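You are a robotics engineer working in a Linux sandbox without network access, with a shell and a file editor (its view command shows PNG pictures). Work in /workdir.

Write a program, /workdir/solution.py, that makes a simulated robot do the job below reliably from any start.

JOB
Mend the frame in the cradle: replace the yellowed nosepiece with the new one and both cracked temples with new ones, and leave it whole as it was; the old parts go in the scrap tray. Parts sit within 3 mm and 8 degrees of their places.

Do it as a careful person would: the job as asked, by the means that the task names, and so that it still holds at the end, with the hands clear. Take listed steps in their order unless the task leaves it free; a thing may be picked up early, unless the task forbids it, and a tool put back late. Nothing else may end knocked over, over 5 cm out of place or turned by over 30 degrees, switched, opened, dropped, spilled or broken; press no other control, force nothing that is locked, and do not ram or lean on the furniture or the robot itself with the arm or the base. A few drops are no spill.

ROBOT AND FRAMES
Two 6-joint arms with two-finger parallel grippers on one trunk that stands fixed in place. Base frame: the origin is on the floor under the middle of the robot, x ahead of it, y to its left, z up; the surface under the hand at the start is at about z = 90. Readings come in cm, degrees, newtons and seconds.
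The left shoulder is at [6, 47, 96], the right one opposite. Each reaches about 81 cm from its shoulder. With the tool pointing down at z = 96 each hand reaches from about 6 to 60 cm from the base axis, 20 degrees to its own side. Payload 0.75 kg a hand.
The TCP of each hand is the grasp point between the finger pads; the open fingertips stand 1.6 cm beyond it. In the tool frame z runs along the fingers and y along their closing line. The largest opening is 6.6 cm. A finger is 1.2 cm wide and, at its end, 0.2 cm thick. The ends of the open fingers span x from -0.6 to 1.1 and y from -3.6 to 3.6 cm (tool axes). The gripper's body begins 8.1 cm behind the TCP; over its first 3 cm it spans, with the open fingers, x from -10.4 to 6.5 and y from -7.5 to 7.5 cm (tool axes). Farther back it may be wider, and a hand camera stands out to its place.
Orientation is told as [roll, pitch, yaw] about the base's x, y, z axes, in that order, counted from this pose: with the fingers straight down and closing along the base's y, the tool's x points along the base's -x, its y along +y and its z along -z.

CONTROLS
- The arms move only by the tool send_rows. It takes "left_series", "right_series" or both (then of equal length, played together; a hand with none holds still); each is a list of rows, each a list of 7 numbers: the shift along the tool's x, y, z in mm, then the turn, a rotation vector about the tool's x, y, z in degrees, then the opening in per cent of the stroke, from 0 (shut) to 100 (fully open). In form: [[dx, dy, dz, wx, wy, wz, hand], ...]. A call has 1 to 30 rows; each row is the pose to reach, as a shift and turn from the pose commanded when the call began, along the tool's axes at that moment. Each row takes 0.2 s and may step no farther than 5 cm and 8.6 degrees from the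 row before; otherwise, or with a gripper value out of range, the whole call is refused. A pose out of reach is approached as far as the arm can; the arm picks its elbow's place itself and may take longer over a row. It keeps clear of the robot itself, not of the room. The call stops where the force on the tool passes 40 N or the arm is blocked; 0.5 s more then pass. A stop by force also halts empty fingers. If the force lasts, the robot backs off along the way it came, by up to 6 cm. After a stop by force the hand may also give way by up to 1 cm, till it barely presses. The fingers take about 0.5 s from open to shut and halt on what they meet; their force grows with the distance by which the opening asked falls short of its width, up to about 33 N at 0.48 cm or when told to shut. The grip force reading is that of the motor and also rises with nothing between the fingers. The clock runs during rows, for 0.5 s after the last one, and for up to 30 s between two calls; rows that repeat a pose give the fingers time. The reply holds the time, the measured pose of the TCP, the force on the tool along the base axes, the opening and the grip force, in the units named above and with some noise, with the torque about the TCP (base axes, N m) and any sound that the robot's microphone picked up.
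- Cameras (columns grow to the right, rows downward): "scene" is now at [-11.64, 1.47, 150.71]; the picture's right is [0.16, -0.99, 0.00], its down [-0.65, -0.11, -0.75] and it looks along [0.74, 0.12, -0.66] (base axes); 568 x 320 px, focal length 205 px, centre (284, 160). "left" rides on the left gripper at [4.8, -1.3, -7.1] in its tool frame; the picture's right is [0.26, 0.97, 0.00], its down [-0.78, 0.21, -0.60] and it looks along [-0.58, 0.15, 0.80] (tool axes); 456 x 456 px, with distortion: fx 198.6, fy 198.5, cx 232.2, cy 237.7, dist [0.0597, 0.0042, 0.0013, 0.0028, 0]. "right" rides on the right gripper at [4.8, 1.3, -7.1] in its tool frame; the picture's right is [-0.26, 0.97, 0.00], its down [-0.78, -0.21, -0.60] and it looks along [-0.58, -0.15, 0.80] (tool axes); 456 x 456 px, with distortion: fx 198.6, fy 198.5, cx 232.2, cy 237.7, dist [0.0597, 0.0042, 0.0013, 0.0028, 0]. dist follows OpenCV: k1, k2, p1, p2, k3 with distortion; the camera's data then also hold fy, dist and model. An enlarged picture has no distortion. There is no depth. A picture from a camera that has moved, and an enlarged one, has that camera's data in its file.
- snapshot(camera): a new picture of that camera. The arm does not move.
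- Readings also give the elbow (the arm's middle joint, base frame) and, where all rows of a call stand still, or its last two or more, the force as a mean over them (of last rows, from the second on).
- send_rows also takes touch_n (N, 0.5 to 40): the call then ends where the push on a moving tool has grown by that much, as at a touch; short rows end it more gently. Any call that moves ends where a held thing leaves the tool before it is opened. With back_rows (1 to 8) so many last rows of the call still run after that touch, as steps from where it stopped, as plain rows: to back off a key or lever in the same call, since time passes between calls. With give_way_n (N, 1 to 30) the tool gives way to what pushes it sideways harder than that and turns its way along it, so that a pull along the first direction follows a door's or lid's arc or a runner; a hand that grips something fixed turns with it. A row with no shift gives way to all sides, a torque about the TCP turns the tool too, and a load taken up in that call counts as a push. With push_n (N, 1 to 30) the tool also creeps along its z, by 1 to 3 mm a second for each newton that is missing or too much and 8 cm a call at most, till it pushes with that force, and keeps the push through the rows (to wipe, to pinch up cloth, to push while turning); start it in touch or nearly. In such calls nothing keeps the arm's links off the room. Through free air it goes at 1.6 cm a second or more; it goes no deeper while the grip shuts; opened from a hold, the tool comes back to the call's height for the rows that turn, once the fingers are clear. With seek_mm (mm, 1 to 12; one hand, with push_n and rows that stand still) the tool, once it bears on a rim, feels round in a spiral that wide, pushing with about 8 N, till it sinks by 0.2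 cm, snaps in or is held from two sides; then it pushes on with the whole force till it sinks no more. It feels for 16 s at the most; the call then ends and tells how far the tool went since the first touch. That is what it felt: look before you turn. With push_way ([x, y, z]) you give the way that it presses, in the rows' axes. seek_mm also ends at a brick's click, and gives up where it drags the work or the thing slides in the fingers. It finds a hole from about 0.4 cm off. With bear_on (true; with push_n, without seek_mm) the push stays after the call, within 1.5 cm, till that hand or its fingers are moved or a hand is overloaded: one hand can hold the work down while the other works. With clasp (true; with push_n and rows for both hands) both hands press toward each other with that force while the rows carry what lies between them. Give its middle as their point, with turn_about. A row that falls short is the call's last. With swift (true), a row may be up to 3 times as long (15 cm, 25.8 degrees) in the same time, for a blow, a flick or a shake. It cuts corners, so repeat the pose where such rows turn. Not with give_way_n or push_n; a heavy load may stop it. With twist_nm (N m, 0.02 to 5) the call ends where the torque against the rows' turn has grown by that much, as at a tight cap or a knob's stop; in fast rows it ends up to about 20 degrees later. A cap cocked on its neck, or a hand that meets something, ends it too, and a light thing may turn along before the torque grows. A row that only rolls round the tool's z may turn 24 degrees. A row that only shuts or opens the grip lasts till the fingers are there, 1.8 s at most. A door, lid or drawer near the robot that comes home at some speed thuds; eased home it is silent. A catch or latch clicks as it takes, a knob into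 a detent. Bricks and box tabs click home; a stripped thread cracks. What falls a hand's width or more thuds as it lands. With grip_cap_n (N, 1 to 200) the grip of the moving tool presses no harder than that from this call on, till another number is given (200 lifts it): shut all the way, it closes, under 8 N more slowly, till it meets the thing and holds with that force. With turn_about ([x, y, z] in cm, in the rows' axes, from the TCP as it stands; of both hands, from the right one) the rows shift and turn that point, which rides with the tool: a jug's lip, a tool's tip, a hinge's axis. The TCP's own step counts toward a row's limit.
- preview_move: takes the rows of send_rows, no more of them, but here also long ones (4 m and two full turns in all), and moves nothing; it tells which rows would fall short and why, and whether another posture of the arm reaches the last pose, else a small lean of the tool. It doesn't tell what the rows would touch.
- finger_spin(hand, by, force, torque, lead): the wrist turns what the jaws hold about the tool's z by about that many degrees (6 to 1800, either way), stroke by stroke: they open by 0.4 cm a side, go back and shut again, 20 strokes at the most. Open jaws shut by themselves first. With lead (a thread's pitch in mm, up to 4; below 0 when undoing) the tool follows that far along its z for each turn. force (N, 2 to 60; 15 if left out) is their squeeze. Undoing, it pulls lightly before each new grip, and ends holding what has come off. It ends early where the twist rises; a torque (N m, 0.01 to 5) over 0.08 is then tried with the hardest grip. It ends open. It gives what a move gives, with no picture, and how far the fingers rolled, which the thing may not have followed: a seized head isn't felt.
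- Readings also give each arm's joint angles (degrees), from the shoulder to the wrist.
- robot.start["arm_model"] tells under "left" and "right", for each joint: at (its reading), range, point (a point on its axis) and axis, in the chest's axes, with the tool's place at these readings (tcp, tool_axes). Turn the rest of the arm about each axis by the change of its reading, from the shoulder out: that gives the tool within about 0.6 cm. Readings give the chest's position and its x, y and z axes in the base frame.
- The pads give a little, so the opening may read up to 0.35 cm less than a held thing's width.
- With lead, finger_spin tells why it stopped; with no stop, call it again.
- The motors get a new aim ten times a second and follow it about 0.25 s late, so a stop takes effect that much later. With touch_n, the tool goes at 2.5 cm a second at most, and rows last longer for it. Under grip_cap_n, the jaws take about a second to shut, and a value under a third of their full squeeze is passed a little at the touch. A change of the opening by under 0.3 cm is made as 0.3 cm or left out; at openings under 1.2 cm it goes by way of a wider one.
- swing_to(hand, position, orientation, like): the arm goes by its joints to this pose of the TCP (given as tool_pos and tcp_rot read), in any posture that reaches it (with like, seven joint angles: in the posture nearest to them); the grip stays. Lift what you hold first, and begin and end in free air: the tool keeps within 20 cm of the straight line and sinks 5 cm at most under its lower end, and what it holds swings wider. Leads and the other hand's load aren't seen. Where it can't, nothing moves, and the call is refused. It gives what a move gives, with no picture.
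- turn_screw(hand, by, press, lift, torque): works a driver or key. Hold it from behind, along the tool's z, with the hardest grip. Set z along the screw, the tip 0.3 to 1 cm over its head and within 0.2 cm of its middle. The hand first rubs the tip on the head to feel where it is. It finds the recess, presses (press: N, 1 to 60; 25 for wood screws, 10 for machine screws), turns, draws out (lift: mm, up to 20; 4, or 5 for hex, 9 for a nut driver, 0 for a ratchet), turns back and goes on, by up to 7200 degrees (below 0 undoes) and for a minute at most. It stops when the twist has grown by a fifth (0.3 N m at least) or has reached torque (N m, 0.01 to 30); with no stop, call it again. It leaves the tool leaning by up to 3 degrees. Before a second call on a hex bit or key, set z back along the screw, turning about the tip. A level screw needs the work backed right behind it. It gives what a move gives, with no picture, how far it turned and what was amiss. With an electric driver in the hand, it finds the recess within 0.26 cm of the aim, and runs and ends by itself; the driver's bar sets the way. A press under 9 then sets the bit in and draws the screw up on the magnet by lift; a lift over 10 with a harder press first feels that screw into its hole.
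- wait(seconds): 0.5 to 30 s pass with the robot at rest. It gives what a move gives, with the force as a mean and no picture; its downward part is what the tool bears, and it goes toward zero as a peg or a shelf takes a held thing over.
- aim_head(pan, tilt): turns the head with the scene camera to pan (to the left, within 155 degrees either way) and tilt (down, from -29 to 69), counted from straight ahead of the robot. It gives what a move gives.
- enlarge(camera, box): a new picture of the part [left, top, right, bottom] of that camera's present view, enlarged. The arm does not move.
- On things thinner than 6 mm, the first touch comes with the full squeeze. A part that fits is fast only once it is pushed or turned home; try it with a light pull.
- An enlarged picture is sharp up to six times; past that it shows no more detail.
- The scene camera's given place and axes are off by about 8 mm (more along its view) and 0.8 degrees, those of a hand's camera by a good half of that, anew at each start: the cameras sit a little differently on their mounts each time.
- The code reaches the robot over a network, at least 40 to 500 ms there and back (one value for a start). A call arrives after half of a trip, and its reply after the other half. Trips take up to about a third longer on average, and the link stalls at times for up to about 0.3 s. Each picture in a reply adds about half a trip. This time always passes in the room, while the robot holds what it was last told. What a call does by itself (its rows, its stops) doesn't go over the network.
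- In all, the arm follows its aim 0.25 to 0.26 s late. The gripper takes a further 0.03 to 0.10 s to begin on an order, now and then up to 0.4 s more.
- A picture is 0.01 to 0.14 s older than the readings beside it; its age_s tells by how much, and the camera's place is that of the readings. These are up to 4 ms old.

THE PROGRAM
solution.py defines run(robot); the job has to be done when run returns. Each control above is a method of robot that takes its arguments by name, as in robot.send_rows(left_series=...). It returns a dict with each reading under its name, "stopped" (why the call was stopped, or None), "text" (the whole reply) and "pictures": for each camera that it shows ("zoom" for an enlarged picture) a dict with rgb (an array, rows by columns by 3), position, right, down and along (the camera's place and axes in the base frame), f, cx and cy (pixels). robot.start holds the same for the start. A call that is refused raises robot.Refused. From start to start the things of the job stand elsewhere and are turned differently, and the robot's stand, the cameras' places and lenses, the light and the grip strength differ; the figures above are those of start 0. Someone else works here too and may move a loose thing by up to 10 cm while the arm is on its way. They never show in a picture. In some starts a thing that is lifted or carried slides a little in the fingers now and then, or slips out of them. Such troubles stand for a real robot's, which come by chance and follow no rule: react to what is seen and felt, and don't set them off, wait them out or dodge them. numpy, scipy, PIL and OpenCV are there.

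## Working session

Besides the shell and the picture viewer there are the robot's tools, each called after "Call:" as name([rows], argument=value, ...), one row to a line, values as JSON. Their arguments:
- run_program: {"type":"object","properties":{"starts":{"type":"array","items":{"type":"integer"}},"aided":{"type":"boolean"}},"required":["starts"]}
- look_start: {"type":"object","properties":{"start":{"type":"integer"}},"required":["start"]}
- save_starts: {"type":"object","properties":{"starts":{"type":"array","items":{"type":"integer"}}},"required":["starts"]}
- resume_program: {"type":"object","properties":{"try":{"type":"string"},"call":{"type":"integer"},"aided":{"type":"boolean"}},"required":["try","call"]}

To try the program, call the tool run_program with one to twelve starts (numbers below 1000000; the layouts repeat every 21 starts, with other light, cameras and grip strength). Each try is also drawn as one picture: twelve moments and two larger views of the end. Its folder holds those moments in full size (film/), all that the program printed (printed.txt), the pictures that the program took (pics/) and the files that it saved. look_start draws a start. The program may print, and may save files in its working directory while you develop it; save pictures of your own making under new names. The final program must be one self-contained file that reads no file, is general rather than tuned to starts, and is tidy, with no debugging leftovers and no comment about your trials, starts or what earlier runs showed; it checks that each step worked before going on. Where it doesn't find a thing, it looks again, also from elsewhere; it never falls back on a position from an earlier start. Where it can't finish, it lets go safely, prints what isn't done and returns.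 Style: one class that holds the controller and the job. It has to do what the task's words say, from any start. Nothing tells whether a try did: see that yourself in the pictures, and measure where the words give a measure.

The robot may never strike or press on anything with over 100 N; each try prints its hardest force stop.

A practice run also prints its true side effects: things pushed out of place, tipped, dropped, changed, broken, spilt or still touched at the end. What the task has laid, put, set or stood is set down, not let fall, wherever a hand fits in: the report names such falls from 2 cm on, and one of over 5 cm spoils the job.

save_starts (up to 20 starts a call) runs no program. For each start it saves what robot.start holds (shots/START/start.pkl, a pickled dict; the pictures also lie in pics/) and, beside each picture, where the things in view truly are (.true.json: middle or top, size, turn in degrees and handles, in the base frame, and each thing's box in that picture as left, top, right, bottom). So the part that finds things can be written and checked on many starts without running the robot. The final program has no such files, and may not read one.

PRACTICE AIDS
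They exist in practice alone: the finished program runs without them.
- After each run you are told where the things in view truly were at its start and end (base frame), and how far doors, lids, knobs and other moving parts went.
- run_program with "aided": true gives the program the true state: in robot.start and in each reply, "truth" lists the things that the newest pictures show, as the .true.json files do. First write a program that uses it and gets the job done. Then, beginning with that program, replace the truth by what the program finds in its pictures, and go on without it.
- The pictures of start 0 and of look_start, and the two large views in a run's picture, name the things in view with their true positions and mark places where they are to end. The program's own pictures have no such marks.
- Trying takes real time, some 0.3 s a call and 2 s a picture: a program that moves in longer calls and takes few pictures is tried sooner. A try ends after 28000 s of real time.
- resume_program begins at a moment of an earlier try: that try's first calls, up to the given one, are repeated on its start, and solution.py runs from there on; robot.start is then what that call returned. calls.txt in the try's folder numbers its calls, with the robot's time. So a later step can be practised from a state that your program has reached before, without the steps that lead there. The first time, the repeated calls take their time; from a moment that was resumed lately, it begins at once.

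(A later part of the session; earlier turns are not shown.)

Call:
run_program(starts=[70,71,63,66,72,78])

```text
start 70: the program ran to its end; ended at 585 s after 328 calls; force stops 0; side effects: none; picture: runs/038_start70/film.png
truly, at the start (base frame, cm): glasses front middle [40.0, 19.0, 91.8], turned -90.0 degrees; new nosepiece middle [41.5, -6.3, 90.6], turned 78.0 degrees; new temple middle [38.6, 3.0, 97.9], turned -90.0 degrees; new temple middle [38.6, -1.8, 97.9], turned -90.0 degrees; yellowed nosepiece middle [40.2, 19.0, 92.6], turned -90.0 degrees; cracked temple middle [39.9, 25.4, 98.9], turned -90.0 degrees; cracked temple middle [39.9, 12.7, 98.9], turned -90.0 degrees; scrap tray top [39.5, 37.5, 90.4], turned -90.0 degrees; scrap tray middle [39.5, 37.5, 91.7], turned -90.0 degrees; optical screwdriver middle [54.7, 37.4, 90.5], turned -84.0 degrees; black glasses case lid middle [57.0, 56.0, 94.6], turned to -0.0 degrees (shut 0.0, open 105.0); glasses case middle [57.0, 56.0, 91.4], turned -90.0 degrees; nose pad pliers middle [64.7, 28.1, 90.5], turned 80.0 degrees; nose pad pliers arm middle [66.7, 27.4, 90.5], turned to -0.0 degrees (shut 0.0, open 25.0); right bench top drawer middle [41.6, 18.0, 77.3], slid to -0.0 (shut 0.0, open 29.0); frame warmer mode dial middle [73.8, 51.0, 95.8], turned to 0.0 degrees (shut 0.0, open 100.0)
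truly, at the end (base frame, cm): glasses front middle [40.0, 19.0, 91.8], turned -91.0 degrees; new nosepiece middle [40.1, 18.9, 92.6], turned -91.0 degrees; new temple middle [40.0, 25.3, 98.9], turned -89.0 degrees; new temple middle [39.7, 12.6, 98.9], turned -91.0 degrees; yellowed nosepiece middle [38.8, 35.2, 91.1], turned -98.0 degrees; cracked temple middle [40.0, 37.2, 90.6], turned 81.0 degrees; cracked temple middle [39.3, 35.0, 90.9], turned -82.0 degrees; scrap tray top [39.5, 37.5, 90.4], turned -90.0 degrees; scrap tray middle [39.5, 37.5, 91.7], turned -90.0 degrees; optical screwdriver middle [54.7, 37.4, 90.5], turned -84.0 degrees; black glasses case lid middle [57.0, 56.0, 94.6], turned to -0.0 degrees (shut 0.0, open 105.0)
truly, parts that move: black glasses case lid turns from 0 (shut) to 105 (open) degrees: -0 at the start, -0 to -0 on the way, -0 at the end; nose pad pliers arm turns from 0 (shut) to 25 (open) degrees: -0 at the start, -0 to -0 on the way, -0 at the end; right bench top drawer slides from 0 (shut) to 290 (open) mm: -0 at the start, -0 to -0 on the way, -0 at the end; frame warmer mode dial turns from 0 (shut) to 100 (open) degrees: 0 at the start, 0 to 0 on the way, 0 at the end; blue round glasses left temple turns from 85 (shut) to 0 (open) degrees: 0 at the start, 0 to 0 on the way, 0 at the end; right bench third drawer slides from 0 (shut) to 290 (open) mm: 0 at the start, 0 to 0 on the way, 0 at the end; blue round glasses right temple turns from 85 (shut) to 0 (open) degrees: 0 at the start, 0 to 0 on the way, 0 at the end

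start 71: the program ran to its end; ended at 448 s after 304 calls; force stops 0; side effects: none; picture: runs/038_start71/film.png
truly, at the start (base frame, cm): glasses front middle [40.0, 9.0, 91.8], turned -90.0 degrees; new temple middle [42.3, -7.7, 97.9], turned -79.0 degrees; new temple middle [43.2, -12.4, 97.9], turned -79.0 degrees; yellowed nosepiece middle [40.2, 9.0, 92.6], turned -90.0 degrees; cracked temple middle [39.9, 15.4, 98.9], turned -90.0 degrees; cracked temple middle [39.9, 2.7, 98.9], turned -90.0 degrees; scrap tray top [39.5, 27.5, 90.4], turned -90.0 degrees; scrap tray middle [39.5, 27.5, 91.7], turned -90.0 degrees; optical screwdriver middle [54.7, 27.4, 90.5], turned -84.0 degrees; black glasses case lid middle [57.0, 46.0, 94.6], turned to -0.0 degrees (shut 0.0, open 105.0); glasses case middle [57.0, 46.0, 91.4], turned -90.0 degrees; nose pad pliers middle [64.7, 18.1, 90.5], turned 80.0 degrees; right bench top drawer middle [41.6, 8.0, 77.3], slid to -0.0 (shut 0.0, open 29.0); nose pad pliers arm middle [66.7, 17.4, 90.5], turned to -0.0 degrees (shut 0.0, open 25.0); spares board middle [39.3, -10.7, 91.7], turned -79.0 degrees
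truly, at the end (base frame, cm): glasses front middle [40.0, 9.1, 91.8], turned -90.0 degrees; new temple middle [39.9, 15.4, 98.9], turned -91.0 degrees; new temple middle [39.8, 2.7, 98.9], turned -90.0 degrees; yellowed nosepiece middle [35.5, 27.3, 91.2], turned -70.0 degrees; cracked temple middle [39.5, 27.5, 90.6], turned -106.0 degrees; cracked temple middle [40.3, 29.1, 91.1], turned -110.0 degrees; scrap tray top [39.5, 27.5, 90.4], turned -90.0 degrees; scrap tray middle [39.5, 27.5, 91.7], turned -90.0 degrees; black glasses case lid middle [57.0, 46.0, 94.6], turned to -0.0 degrees (shut 0.0, open 105.0); optical screwdriver middle [54.7, 27.4, 90.5], turned -84.0 degrees; spares board middle [39.2, -10.7, 91.7], turned -79.0 degrees; glasses case middle [57.0, 46.0, 91.4], turned -90.0 degrees
truly, parts that move: black glasses case lid turns from 0 (shut) to 105 (open) degrees: -0 at the start, -0 to -0 on the way, -0 at the end; right bench top drawer slides from 0 (shut) to 290 (open) mm: -0 at the start, -0 to -0 on the way, -0 at the end; nose pad pliers arm turns from 0 (shut) to 25 (open) degrees: -0 at the start, -0 to -0 on the way, -0 at the end; blue round glasses left temple turns from 85 (shut) to 0 (open) degrees: 0 at the start, 0 to 0 on the way, 0 at the end; right bench third drawer slides from 0 (shut) to 290 (open) mm: 0 at the start, 0 to 0 on the way, 0 at the end; blue round glasses right temple turns from 85 (shut) to 0 (open) degrees: 0 at the start, 0 to 0 on the way, 0 at the end; frame warmer mode dial turns from 0 (shut) to 100 (open) degrees: 0 at the start, 0 to 0 on the way, 0 at the end

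start 63: the program ran to its end; ended at 545 s after 274 calls; force stops 0; side effects: none; picture: runs/038_start63/film.png
truly, at the start (base frame, cm): glasses front middle [40.0, -1.0, 91.8], turned -90.0 degrees; new nosepiece middle [49.3, -25.4, 90.6], turned 81.0 degrees; new temple middle [39.6, -15.3, 97.9], turned -103.0 degrees; new temple middle [38.5, -19.9, 97.9], turned -103.0 degrees; yellowed nosepiece middle [40.1, -1.0, 92.6], turned -90.0 degrees; cracked temple middle [39.9, 5.3, 98.9], turned -90.0 degrees; cracked temple middle [39.9, -7.4, 98.9], turned -90.0 degrees; scrap tray top [39.5, 17.5, 90.4], turned -90.0 degrees; spares board middle [35.6, -16.8, 91.7], turned -103.0 degrees; scrap tray middle [39.5, 17.5, 91.7], turned -90.0 degrees; blue round glasses left temple middle [55.4, -14.5, 92.9], turned to 0.0 degrees (shut 85.0, open 0.0); optical screwdriver middle [54.7, 17.4, 90.5], turned -84.0 degrees; glasses middle [62.0, -22.0, 92.5], turned 0.0 degrees; right bench top drawer middle [41.6, -2.0, 77.3], slid to -0.0 (shut 0.0, open 29.0); job tray middle [62.0, -14.0, 92.1], turned 0.0 degrees; nose pad pliers middle [64.7, 8.1, 90.5], turned 80.0 degrees
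truly, at the end (base frame, cm): glasses front middle [40.0, -0.9, 91.8], turned -90.0 degrees; new nosepiece middle [46.8, 2.7, 91.0], turned 35.0 degrees; new temple middle [39.6, -15.3, 97.9], turned -103.0 degrees; new temple middle [38.5, -19.9, 97.9], turned -103.0 degrees; yellowed nosepiece middle [39.4, 17.5, 91.4], turned -108.0 degrees; cracked temple middle [39.6, 17.0, 90.6], turned 77.0 degrees; cracked temple middle [39.4, 19.4, 90.9], turned -140.0 degrees; scrap tray top [39.5, 17.5, 90.4], turned -90.0 degrees; spares board middle [35.6, -16.8, 91.7], turned -103.0 degrees; scrap tray middle [39.5, 17.5, 91.7], turned -90.0 degrees; black glasses case lid middle [57.0, 36.0, 94.6], turned to -0.0 degrees (shut 0.0, open 105.0); glasses case middle [57.0, 36.0, 91.4], turned -90.0 degrees; glasses middle [54.0, 57.4, 92.1], turned -84.0 degrees; blue round glasses left temple middle [55.4, -14.5, 92.9], turned to 0.0 degrees (shut 85.0, open 0.0); optical screwdriver middle [54.7, 17.4, 90.5], turned -84.0 degrees
truly, parts that move: blue round glasses left temple turns from 85 (shut) to 0 (open) degrees: 0 at the start, 0 to 0 on the way, 0 at the end; right bench top drawer slides from 0 (shut) to 290 (open) mm: -0 at the start, -0 to -0 on the way, -0 at the end; black glasses case lid turns from 0 (shut) to 105 (open) degrees: -0 at the start, -0 to -0 on the way, -0 at the end; right bench third drawer slides from 0 (shut) to 290 (open) mm: 0 at the start, 0 to 0 on the way, 0 at the end; nose pad pliers arm turns from 0 (shut) to 25 (open) degrees: -0 at the start, -0 to -0 on the way, -0 at the end; blue round glasses right temple turns from 85 (shut) to 0 (open) degrees: 0 at the start, 0 to 0 on the way, 0 at the end; frame warmer mode dial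 turns from 0 (shut) to 100 (open) degrees: 0 at the start, 0 to 0 on the way, 0 at the end
the new nosepiece didn't snap home
there is no way to take the new nosepiece
there is no way to take the new nosepiece
there is no way to take the new nosepiece

start 66: the program ran to its end; ended at 465 s after 368 calls; force stops 0; side effects: none; picture: runs/038_start66/film.png
truly, at the start (base frame, cm): glasses front middle [40.0, -1.0, 91.8], turned -90.0 degrees; new nosepiece middle [29.0, -25.9, 90.6], turned -151.0 degrees; new temple middle [47.2, -18.2, 97.9], turned -94.0 degrees; new temple middle [46.9, -22.9, 97.9], turned -94.0 degrees; cracked temple middle [39.9, 5.3, 98.9], turned -90.0 degrees; cracked temple middle [39.9, -7.4, 98.9], turned -90.0 degrees; scrap tray top [39.5, 17.5, 90.4], turned -90.0 degrees; scrap tray middle [39.5, 17.5, 91.7], turned -90.0 degrees; optical screwdriver middle [54.7, 17.4, 90.5], turned -84.0 degrees; spares board middle [43.5, -20.3, 91.7], turned -94.0 degrees; right bench top drawer middle [41.6, -2.0, 77.3], slid to -0.0 (shut 0.0, open 29.0); blue round glasses left temple middle [55.4, -14.5, 92.9], turned to 0.0 degrees (shut 85.0, open 0.0); nose pad pliers middle [64.7, 8.1, 90.5], turned 80.0 degrees; nose pad pliers arm middle [66.7, 7.4, 90.5], turned to -0.0 degrees (shut 0.0, open 25.0); job tray middle [62.0, -14.0, 92.1], turned 0.0 degrees; black glasses case lid middle [57.0, 36.0, 94.6], turned to -0.0 degrees (shut 0.0, open 105.0)
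truly, at the end (base frame, cm): glasses front middle [40.0, -1.1, 91.8], turned -90.0 degrees; new temple middle [39.8, 5.3, 98.9], turned -91.0 degrees; new temple middle [39.8, -7.4, 98.9], turned -90.0 degrees; yellowed nosepiece middle [38.8, 17.9, 91.1], turned -96.0 degrees; cracked temple middle [39.6, 17.7, 90.6], turned 81.0 degrees; cracked temple middle [39.1, 14.8, 90.9], turned 74.0 degrees; scrap tray top [39.5, 17.5, 90.4], turned -90.0 degrees; spares board middle [43.4, -20.3, 91.7], turned -94.0 degrees; scrap tray middle [39.5, 17.5, 91.7], turned -90.0 degrees; black glasses case lid middle [57.0, 36.0, 94.6], turned to -0.0 degrees (shut 0.0, open 105.0); glasses case middle [57.0, 36.0, 91.4], turned -90.0 degrees; glasses middle [54.0, 57.4, 92.1], turned -84.0 degrees; blue round glasses left temple middle [55.4, -14.5, 92.9], turned to 0.0 degrees (shut 85.0, open 0.0); optical screwdriver middle [54.7, 17.4, 90.5], turned -84.0 degrees
truly, parts that move: right bench top drawer slides from 0 (shut) to 290 (open) mm: -0 at the start, -0 to -0 on the way, -0 at the end; blue round glasses left temple turns from 85 (shut) to 0 (open) degrees: 0 at the start, 0 to 0 on the way, 0 at the end; nose pad pliers arm turns from 0 (shut) to 25 (open) degrees: -0 at the start, -0 to -0 on the way, -0 at the end; black glasses case lid turns from 0 (shut) to 105 (open) degrees: -0 at the start, -0 to -0 on the way, -0 at the end; right bench third drawer slides from 0 (shut) to 290 (open) mm: 0 at the start, 0 to 0 on the way, 0 at the end; blue round glasses right temple turns from 85 (shut) to 0 (open) degrees: 0 at the start, 0 to 0 on the way, 0 at the end; frame warmer mode dial turns from 0 (shut) to 100 (open) degrees: 0 at the start, 0 to 0 on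 the way, 0 at the end

start 72: the program ran to its end; ended at 475 s after 322 calls; force stops 0; side effects: none; picture: runs/038_start72/film.png
truly, at the start (base frame, cm): glasses front middle [40.0, -1.0, 91.8], turned -90.0 degrees; new temple middle [38.6, -18.6, 97.9], turned -80.0 degrees; new temple middle [39.4, -23.3, 97.9], turned -80.0 degrees; cracked temple middle [39.9, 5.3, 98.9], turned -90.0 degrees; cracked temple middle [39.9, -7.4, 98.9], turned -90.0 degrees; scrap tray top [39.5, 17.5, 90.4], turned -90.0 degrees; scrap tray middle [39.5, 17.5, 91.7], turned -90.0 degrees; optical screwdriver middle [54.7, 17.4, 90.5], turned -84.0 degrees; spares board middle [35.5, -21.6, 91.7], turned -80.0 degrees; right bench top drawer middle [41.6, -2.0, 77.3], slid to -0.0 (shut 0.0, open 29.0); nose pad pliers middle [64.7, 8.1, 90.5], turned 80.0 degrees; black glasses case lid middle [57.0, 36.0, 94.6], turned to -0.0 degrees (shut 0.0, open 105.0); nose pad pliers arm middle [66.7, 7.4, 90.5], turned to -0.0 degrees (shut 0.0, open 25.0); glasses case middle [57.0, 36.0, 91.4], turned -90.0 degrees
truly, at the end (base frame, cm): glasses front middle [40.0, -1.0, 91.8], turned -90.0 degrees; new temple middle [39.8, 5.4, 98.9], turned -90.0 degrees; new temple middle [39.9, -7.3, 98.9], turned -90.0 degrees; cracked temple middle [38.9, 17.2, 90.6], turned -95.0 degrees; cracked temple middle [39.9, 20.1, 90.9], turned -105.0 degrees; scrap tray top [39.6, 17.6, 90.4], turned -90.0 degrees; spares board middle [35.6, -21.8, 91.7], turned -80.0 degrees; scrap tray middle [39.6, 17.6, 91.7], turned -90.0 degrees; black glasses case lid middle [57.0, 36.0, 94.6], turned to -0.0 degrees (shut 0.0, open 105.0); glasses case middle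 [57.0, 36.0, 91.4], turned -90.0 degrees; glasses middle [54.0, 57.4, 92.1], turned -84.0 degrees; optical screwdriver middle [54.7, 17.4, 90.5], turned -84.0 degrees; blue round glasses left temple middle [55.4, -14.5, 92.9], turned to 0.0 degrees (shut 85.0, open 0.0)
truly, parts that move: right bench top drawer slides from 0 (shut) to 290 (open) mm: -0 at the start, -0 to -0 on the way, -0 at the end; black glasses case lid turns from 0 (shut) to 105 (open) degrees: -0 at the start, -0 to -0 on the way, -0 at the end; nose pad pliers arm turns from 0 (shut) to 25 (open) degrees: -0 at the start, -0 to -0 on the way, -0 at the end; blue round glasses left temple turns from 85 (shut) to 0 (open) degrees: 0 at the start, 0 to 0 on the way, 0 at the end; right bench third drawer slides from 0 (shut) to 290 (open) mm: 0 at the start, 0 to 0 on the way, 0 at the end; blue round glasses right temple turns from 85 (shut) to 0 (open) degrees: 0 at the start, 0 to 0 on the way, 0 at the end; frame warmer mode dial turns from 0 (shut) to 100 (open) degrees: 0 at the start, 0 to 0 on the way, 0 at the end

start 78: the program ran to its end; ended at 288 s after 153 calls; force stops 0; side effects: none; picture: runs/038_start78/film.png
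truly, at the start (base frame, cm): glasses front middle [40.0, -1.0, 91.8], turned -90.0 degrees; new temple middle [39.1, -15.1, 97.9], turned -83.0 degrees; new temple middle [39.7, -19.8, 97.9], turned -83.0 degrees; cracked temple middle [39.9, 5.3, 98.9], turned -90.0 degrees; cracked temple middle [39.9, -7.4, 98.9], turned -90.0 degrees; scrap tray top [39.5, 17.5, 90.4], turned -90.0 degrees; scrap tray middle [39.5, 17.5, 91.7], turned -90.0 degrees; optical screwdriver middle [54.7, 17.4, 90.5], turned -84.0 degrees; spares board middle [35.9, -17.9, 91.7], turned -83.0 degrees; right bench top drawer middle [41.6, -2.0, 77.3], slid to -0.0 (shut 0.0, open 29.0); black glasses case lid middle [57.0, 36.0, 94.6], turned to -0.0 degrees (shut 0.0, open 105.0); glasses case middle [57.0, 36.0, 91.4], turned -90.0 degrees; nose pad pliers middle [64.7, 8.1, 90.5], turned 80.0 degrees
truly, at the end (base frame, cm): glasses front middle [40.0, -0.9, 91.8], turned -91.0 degrees; new nosepiece middle [50.2, -11.6, 90.6], turned 72.0 degrees; new temple middle [39.1, -15.1, 97.9], turned -83.0 degrees; new temple middle [39.7, -19.8, 97.9], turned -83.0 degrees; cracked temple middle [39.3, 17.1, 90.6], turned -93.0 degrees; cracked temple middle [39.8, 14.4, 90.9], turned 42.0 degrees; scrap tray top [39.5, 17.5, 90.4], turned -90.0 degrees; spares board middle [35.9, -17.9, 91.7], turned -83.0 degrees; scrap tray middle [39.5, 17.5, 91.7], turned -90.0 degrees; black glasses case lid middle [57.0, 36.0, 94.6], turned to -0.0 degrees (shut 0.0, open 105.0)
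truly, parts that move: right bench top drawer slides from 0 (shut) to 290 (open) mm: -0 at the start, -0 to -0 on the way, -0 at the end; black glasses case lid turns from 0 (shut) to 105 (open) degrees: -0 at the start, -0 to -0 on the way, -0 at the end; blue round glasses left temple turns from 85 (shut) to 0 (open) degrees: 0 at the start, 0 to 0 on the way, 0 at the end; right bench third drawer slides from 0 (shut) to 290 (open) mm: 0 at the start, 0 to 0 on the way, 0 at the end; nose pad pliers arm turns from 0 (shut) to 25 (open) degrees: -0 at the start, -0 to -0 on the way, -0 at the end; blue round glasses right temple turns from 85 (shut) to 0 (open) degrees: 0 at the start, 0 to 0 on the way, 0 at the end
there is no way to take the new nosepiece
there is no way to take the new nosepiece
there is no way to take the new nosepiece
there is no way to take the new nosepiece
```

```bash
cd /workdir; python3 dev/rep.py 38; ls runs | tail -12; wc -l src/*.py
```

```text
038_start63 |pull:l,lv1.2 g0.74 pop@6 drop0.8 |pull:l,lv1.3 g0.64 pop@-16 drop0.9 |pull:l,lv2.1 g2.11 pop@-30 drop0.4 g1.62 |pick#147 ins(6)#192 (no nosepiece#213) [!! the new nosepiece didn't snap home] (no nosepiece#221) [!! there is no way to take the new nosepiece] (no nosepiece#238) (no nosepiece#249) [!! there is no way to take the new nosepiece] (no nosepiece#265) [!! there is no way to take the new nosepiece] END 274 calls cpu 75
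038_start66 |pull:l,lv1.2 g0.74 pop@-12 drop0.4 |pull:l,lv1.3 g0.67 pop@4 drop1.1 |pull:l,lv1.6 g2.11 pop@14 drop0.3 g1.72 |pick#151 ins(4)#181 snap@-15 g0.32 |pick#209 snap@-15 ins(12)#318 g0.32 |pick#333 snap@-12 ins(4)#366 END 368 calls cpu 39
038_start70 |pull:l,lv1.9 g0.81 pop@6 drop0.8 |pull:l,lv1.4 g0.68 pop@-13 drop0.8 |pull:l,lv1.8 g2.13 pop@-23 drop0.2 (no nosepiece#145) g1.82 |pick#156 aside g1.74 |pick#174 ins(4)#207 snap@-21 g0.31 |pick#241 snap@-6 ins(4)#278 g0.34 |pick#294 snap@-9 ins(4)#326 END 328 calls cpu 40
038_start71 |pull:l,lv1.9 g0.86 pop@4 drop0.8 |pull:l,lv1.4 g0.66 pop@4 drop1.2 |pull:l,lv1.9 g2.13 pop@-30 drop0.3 g1.76 |pick#149 ins(4)#181 snap@-18 g0.75 |pick#212 snap@-21 ins(4)#247 g0.33 |pick#263 snap@-9 ins(4)#302 END 304 calls cpu 35
038_start72 |pull:l,lv1.2 g0.74 pop@4 drop0.7 |pull:l,lv1.4 g0.68 pop@6 (no tray#89) drop1.2 |pull:l,lv1.9 g2.09 pop@10 drop0.5 g1.62 |pick#149 aside g1.66 |pick#167 ins(5)#219 snap@-12 g0.31 |pick#246 snap@-9 ins(4)#276 g0.31 |pick#288 snap@-15 ins(4)#320 END 322 calls cpu 44
038_start78 |pull:l,lv1.2 g0.73 pop@6 drop0.8 |pull:l,lv1.3 g0.65 pop@6 drop0.7 |pull:l,lv1.8 g2.13 pop@10 drop0.5 [!! there is no way to take the new nosepiece] [!! there is no way to take the new nosepiece] [!! there is no way to take the new nosepiece] [!! there is no way to take the new nosepiece] END 153 calls cpu 43
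032_start65
033_start71
034_start65
035_start65
036_start65
037_start65
038_start63
038_start66
038_start70
038_start71
038_start72
038_start78
  249 src/a_geo.py
  124 src/b_shapes.py
  274 src/c_vision.py
  251 src/d_core.py
  251 src/e_see.py
  162 src/f_plan.py
  293 src/g_job.py
 1604 total
```

```bash
cd /workdir; cat src/g_job.py
```

```text
    # ---- taking parts

    def close_on(self, arm, part, grip):
        """Go in along the fingers from the stand-off and grip."""
        T = part.at @ part.grips[grip]
        part.grip_cost[grip] += 0.3         # another try shall prefer another grip
        self.settle(arm, T @ shift(-2 * Z), 0.25)
        self.settle(arm, T, 0.2, 3)
        self.trim(arm, FINGERTIP, put(T, FINGERTIP), 0.13)
        self.fingers(arm, 0)
        if self.gap(arm) < EMPTY:
            raise RuntimeError(f"the {arm.name} hand missed the {part.name}")

    def let_go(self, arm, place, away):
        part = self.unload(arm, place)
        self.fingers(arm, part.opening)
        self.line(arm, away)

    def touch_down(self, arm, T):
        """Set the shut fingers on something from above."""
        self.travel(arm, shift(2 * Z) @ T)
        self.settle(arm, shift(1.6 * Z) @ T, 0.3)
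        self.settle(arm, shift(0.7 * Z) @ T, 0.2)
        self.descend(arm, T, 0.6)
        return self.hand(arm)

    def lift_off(self, arm, T):
        """Lift the fingertips off the frame; tells whether it stayed behind, and so moved in the hand's picture."""
        def blue():
            return mask(view_of(self.call("snapshot", camera=arm.name)["pictures"][arm.name]), "blue")

        before = blue()
        self.line(arm, shift(2 * Z) @ T, free=False)
        after = blue()
        self.iou = np.minimum(before, after).sum() / (np.maximum(before, after).sum() + 1)  #DEV
        return np.minimum(before, after).sum() <= 0.55 * np.maximum(before, after).sum()

    def pull(self, part):
        """Pull an old part out of its socket while the other hand holds the frame down."""
        self.park(*self.arms)
        plan = self.plan_pull(part)
        arm, holder = plan.arm, plan.arm.other
        self.fingers(holder, 0)
        self.take_bearings(holder, plan.hold)
        hold = self.touch_down(holder, plan.hold)
        self.bear(holder, hold, FINGERTIP, -10 * Z, 4)
        self.fingers(arm, part.opening)
        self.take_bearings(arm, part.at @ part.grips[plan.grip])
        self.travel(arm, part.at @ part.grips[plan.grip] @ STAND_OFF)
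        self.close_on(arm, part, plan.grip)
        T, self.sounds = self.hand(arm), ""
        peg = put(inv(T), part.at[:3, 3])
        for force in range(4, 33, 2):
            self.bear(holder, hold, FINGERTIP, -min(plan.lever * force + 5, 30) * Z)
            self.bear(arm, T, peg, force * Z)
            if "pop" in self.sounds or put(self.hand(arm), peg)[2] - part.at[2, 3] > 1:
                break
        if "pop" not in self.sounds:
            self.settle(arm, T, 0.2)
            raise RuntimeError(f"the {part.name} didn't come out")
        part.at = self.hand(arm) @ inv(T) @ part.at
        self.load(arm, part)
        self.line(arm, shift(3 * Z) @ T, free=False)
        self.bear(holder, hold, FINGERTIP, 0 * Z, 4)
        if not self.lift_off(holder, hold):
            self.touch_down(holder, hold)
            self.fingers(holder, 1.3)
            self.lift_off(holder, hold)

    def pick(self, part):
        """Pick a part off the bench or the board; returns the plan that it was taken by."""
        carrier = self.board if part.place == "board" else part
        self.park(*self.arms)
        if carrier.at is None or not self.recognise(None, carrier, 1.5):
            self.search(carrier)
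        measured_by = None
        for _ in range(5):
            plan = self.plan_fetch(part)
            if plan.score == -np.inf:
                raise RuntimeError(f"there is no way to take the {part.name}")
            arm = plan.arm
            self.fingers(arm, part.opening)
            if arm is not measured_by:
                measured_by = arm if self.inspect(arm, carrier) else None
                continue
            self.travel(arm, part.at @ part.grips[plan.grip] @ STAND_OFF)
            if self.recognise(arm, part):
                self.close_on(arm, part, plan.grip)
                self.load(arm, part)
                self.line(arm, shift(3 * Z) @ self.hand(arm), 0.6, free=False)
                return plan
            part.grip_cost[plan.grip] += 0.3
            measured_by = None
        raise RuntimeError(f"the {part.name} isn't where it was seen")

    def set_down(self, arm, T, place, height=3):
        """Lower the hand to a pose, or until it touches, and let go."""
        self.settle(arm, shift(0.6 * height * Z) @ T, 0.3)
        self.descend(arm, T, 0.2)
        self.let_go(arm, place, shift(height * Z) @ T)

    def lay_aside(self, arm, spot):
        T = spot @ inv(arm.load.in_hand)
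        self.travel(arm, shift(3 * Z) @ T)
        self.set_down(arm, T, "bench")

    def fetch(self, part):
        """Get a part into a hand that can take it to where it belongs; returns that hand."""
        for _ in range(3):
            if part.place != "hand":
                plan = self.pick(part)
                if plan.spot is not None:
                    self.lay_aside(plan.arm, plan.spot)
            if part.place == "hand":
                return next(arm for arm in self.arms if arm.load is part)
        raise RuntimeError(f"the {part.name} can't be gripped as it is needed")

    def discard(self, arm):
        """Lay the held part in the scrap tray, which is looked for again once the hand is over it."""
        part = arm.load
        self.park(arm.other)
        for _ in range(3):
            T, tray = self.drop_pose(arm, part, part.in_hand)[0], self.tray.at
            if T is None:
                break
            self.travel(arm, shift(6 * Z) @ T)
            if not (self.recognise(None, self.tray) or self.recognise(arm, self.tray)):
                self.search(self.tray)
            elif length(put(self.tray.at, self.tray.marks) - put(tray, self.tray.marks)).max() < 0.8:
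                self.set_down(arm, T, "tray", 6)
                part.at = None
                return
        raise RuntimeError(f"the {part.name} can't be laid in the scrap tray")

    # ---- fitting parts

    def sight_load(self, arm, enough=0.48):
        """Measure the held part, which may have slid in the fingers, against the frame with both cameras."""
        part, views = arm.load, []
        for eye in self.arms:
            whole = self.locate(eye, rough=False) or self.locate(eye)
            if whole is None:
                return False
            views.append(self.look(eye, put(self.held(arm), part.near_peg), 14))
            views[-1].T, views[-1].hide = whole.T, whole.hide + boxes_of(self.parts)

        seen = fit_held(part, self.hand(arm), views, self.seat(part), enough)
        self.views, self.seen = views, seen  #DEV
        if seen.share > 0.42:
            part.in_hand = inv(self.hand(arm)) @ seen.T
        return seen.share > 0.42

    def offset(self, arm):
        """Where the tip of the held part's peg is from the mouth of its socket."""
        return put(inv(self.seat(arm.load)) @ self.held(arm), -arm.load.peg * Z)

    def over_seat(self, arm, height):
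        """The hand's pose that holds the peg's tip that high over the socket's mouth."""
        part = arm.load
        return self.seat(part) @ shift((height + part.peg) * Z) @ inv(part.in_hand)

    def sight_peg(self, arm):
        """See where the held part's peg has got to; returns its tip in the hand's axes."""
        if not self.sight_load(arm) and not self.sight_load(arm, 0.7):
            raise RuntimeError(f"the {arm.load.name} isn't seen well in the hand")
        return put(arm.load.in_hand, -arm.load.peg * Z)

    def enter(self, arm, aside):
        """Line the peg up with the wrist and lower it with the shoulder alone; tells whether it went in."""
        goal = put(self.seat(arm.load), (*aside, -0.42))
        self.line(arm, self.over_seat(arm, 0.55))
        tip = self.sight_peg(arm)
        for _ in range(3):
            self.trim(arm, tip, goal, 0.06, SHOULDER_JOINT)
            q, dip = self.joints(arm), self.reach_with(arm, SHOULDER_JOINT, tip, goal)[0]
            self.command(arm, q + arm.lead + np.linspace(0, 1, 5)[1:, None] * (dip + np.sign(dip) * arm.slack))
            tip = self.sight_peg(arm)
            if length(self.offset(arm)[:2]) > 0.35:
                break
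            if self.offset(arm)[2] < -0.1:
                return True
        self.line(arm, shift(0.7 * Z) @ self.hand(arm), free=False)
        return False

    def insert(self, arm):
        """Guide the held part's peg into its socket and press it home."""
        part = arm.load
        self.park(arm.other)
        self.fingers(arm.other, STROKE)
        self.take_bearings(arm, self.over_seat(arm, 0))
        self.travel(arm, self.over_seat(arm, 2.5))
        for T in self.lookouts(arm, self.over_seat(arm, 0)):
            self.travel(arm.other, T)
            if self.sight_load(arm, 0.7):
                break
        self.line(arm, self.over_seat(arm, 1.6))
        self.sight_peg(arm)
        if not any(self.enter(arm, aside) for aside in ((0, 0), (0, 0.07), (0, -0.07), (0.07, 0), (-0.07, 0))):
            raise RuntimeError(f"the peg of the {part.name} doesn't find its socket")
        home = self.push_home(arm, self.over_seat(arm, -part.peg), part.in_hand[:3, 3], 6 if part.top else 30)
        if not home and not part.top:
            raise RuntimeError(f"the {part.name} didn't snap home")
        self.let_go(arm, "seat" if home else "socket", self.hand(arm) @ STAND_OFF)
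        part.at, part.fitter = self.seat(part), arm

    def push_home(self, arm, T, point, most):
        """Press down ever harder until the peg snaps in; tells whether it did."""
        self.sounds = ""
        for force in range(3, most + 1, 3):
            if not self.bear(arm, T, point, -force * Z) or "snap" in self.sounds:
                break
        self.bear(arm, self.hand(arm), point, -3 * Z, 3)
        return "snap" in self.sounds

    def press(self, part):
        """Press a part that sits loose in its socket home with the shut fingertips."""
        arm, top = part.fitter, put(self.seat(part), (part.top + 0.15) * Z)
        T = tips_on(top, (self.seat(part) @ inv(part.in_hand))[:3, :3])
        self.travel(arm, shift(2.5 * Z) @ T)
        self.fingers(arm, 0)
        self.locate(arm)
        T = self.touch_down(arm, T)
        home = self.push_home(arm, T, put(inv(T), top), 30)
        self.line(arm, shift(2.5 * Z) @ T, free=False)
        if not home:
            part.place = "socket" if self.recognise(arm.other, part) else "bench"
            raise RuntimeError(f"the {part.name} didn't snap home")
        part.place = "seat"

    # ---- the job

    def take_off(self, part):
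        if part.place == "seat":
            self.pull(part)
        self.discard(self.fetch(part))

    def put_on(self, part):
        if part.place != "socket":
            self.insert(self.fetch(part))
        if part.place == "socket":
            self.press(part)

    def empty_hands(self):
        """Lay what is still held on a free patch of the bench."""
        for arm in self.arms:
            if arm.load:
                self.park(arm.other)
                floors = self.frame.at @ pose(about(Z, 90), np.c_[grid((-8, 8), (0, -6, 6), (0,)).T])
                T = min((self.drop_pose(arm, arm.load, arm.load.in_hand, floor) for floor in floors),
                        key=lambda drop: drop[1])[0]
                if T is None:
                    raise RuntimeError(f"there is no place to lay the {arm.load.name}")
                self.travel(arm, shift(6 * Z) @ T)
                self.set_down(arm, T, "bench", 6)

    def recover(self):
        """Stop pressing, let go of what is still fast and back away."""
        for arm in self.arms:
            self.bear(arm, self.hand(arm), FINGERTIP, 0 * Z, 3)
            if not arm.load:
                self.fingers(arm, max(arm.opening, 2.2))
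            self.line(arm, shift(2 * Z) @ self.hand(arm) @ (np.eye(4) if arm.load else STAND_OFF), free=False)

    def attempt(self, step, *arguments):
        """Try a step a few times; tells whether it worked."""
        for tries in range(4):
            try:
                if tries:
                    self.recover()
                step(*arguments)
                return True
            except (RuntimeError, self.robot.Refused) as trouble:
                print(trouble)
        return False

    def steps(self):
        """The job's steps; a new part is put on only where the old one has come off."""
        for part in self.old:
            yield self.take_off, part
        nose, right, left = self.new
        for part in (nose,):
            yield self.put_on, part
        for part in (left, right) if self.ease(left, right) > self.ease(right, left) + 0.5 else (right, left):
            yield self.put_on, part

    def mend(self):
        if self.attempt(self.survey):
            for step, part in self.steps():
                if not self.attempt(step, part):
                    break
        self.attempt(self.empty_hands)
        self.attempt(self.park, *self.arms)
```

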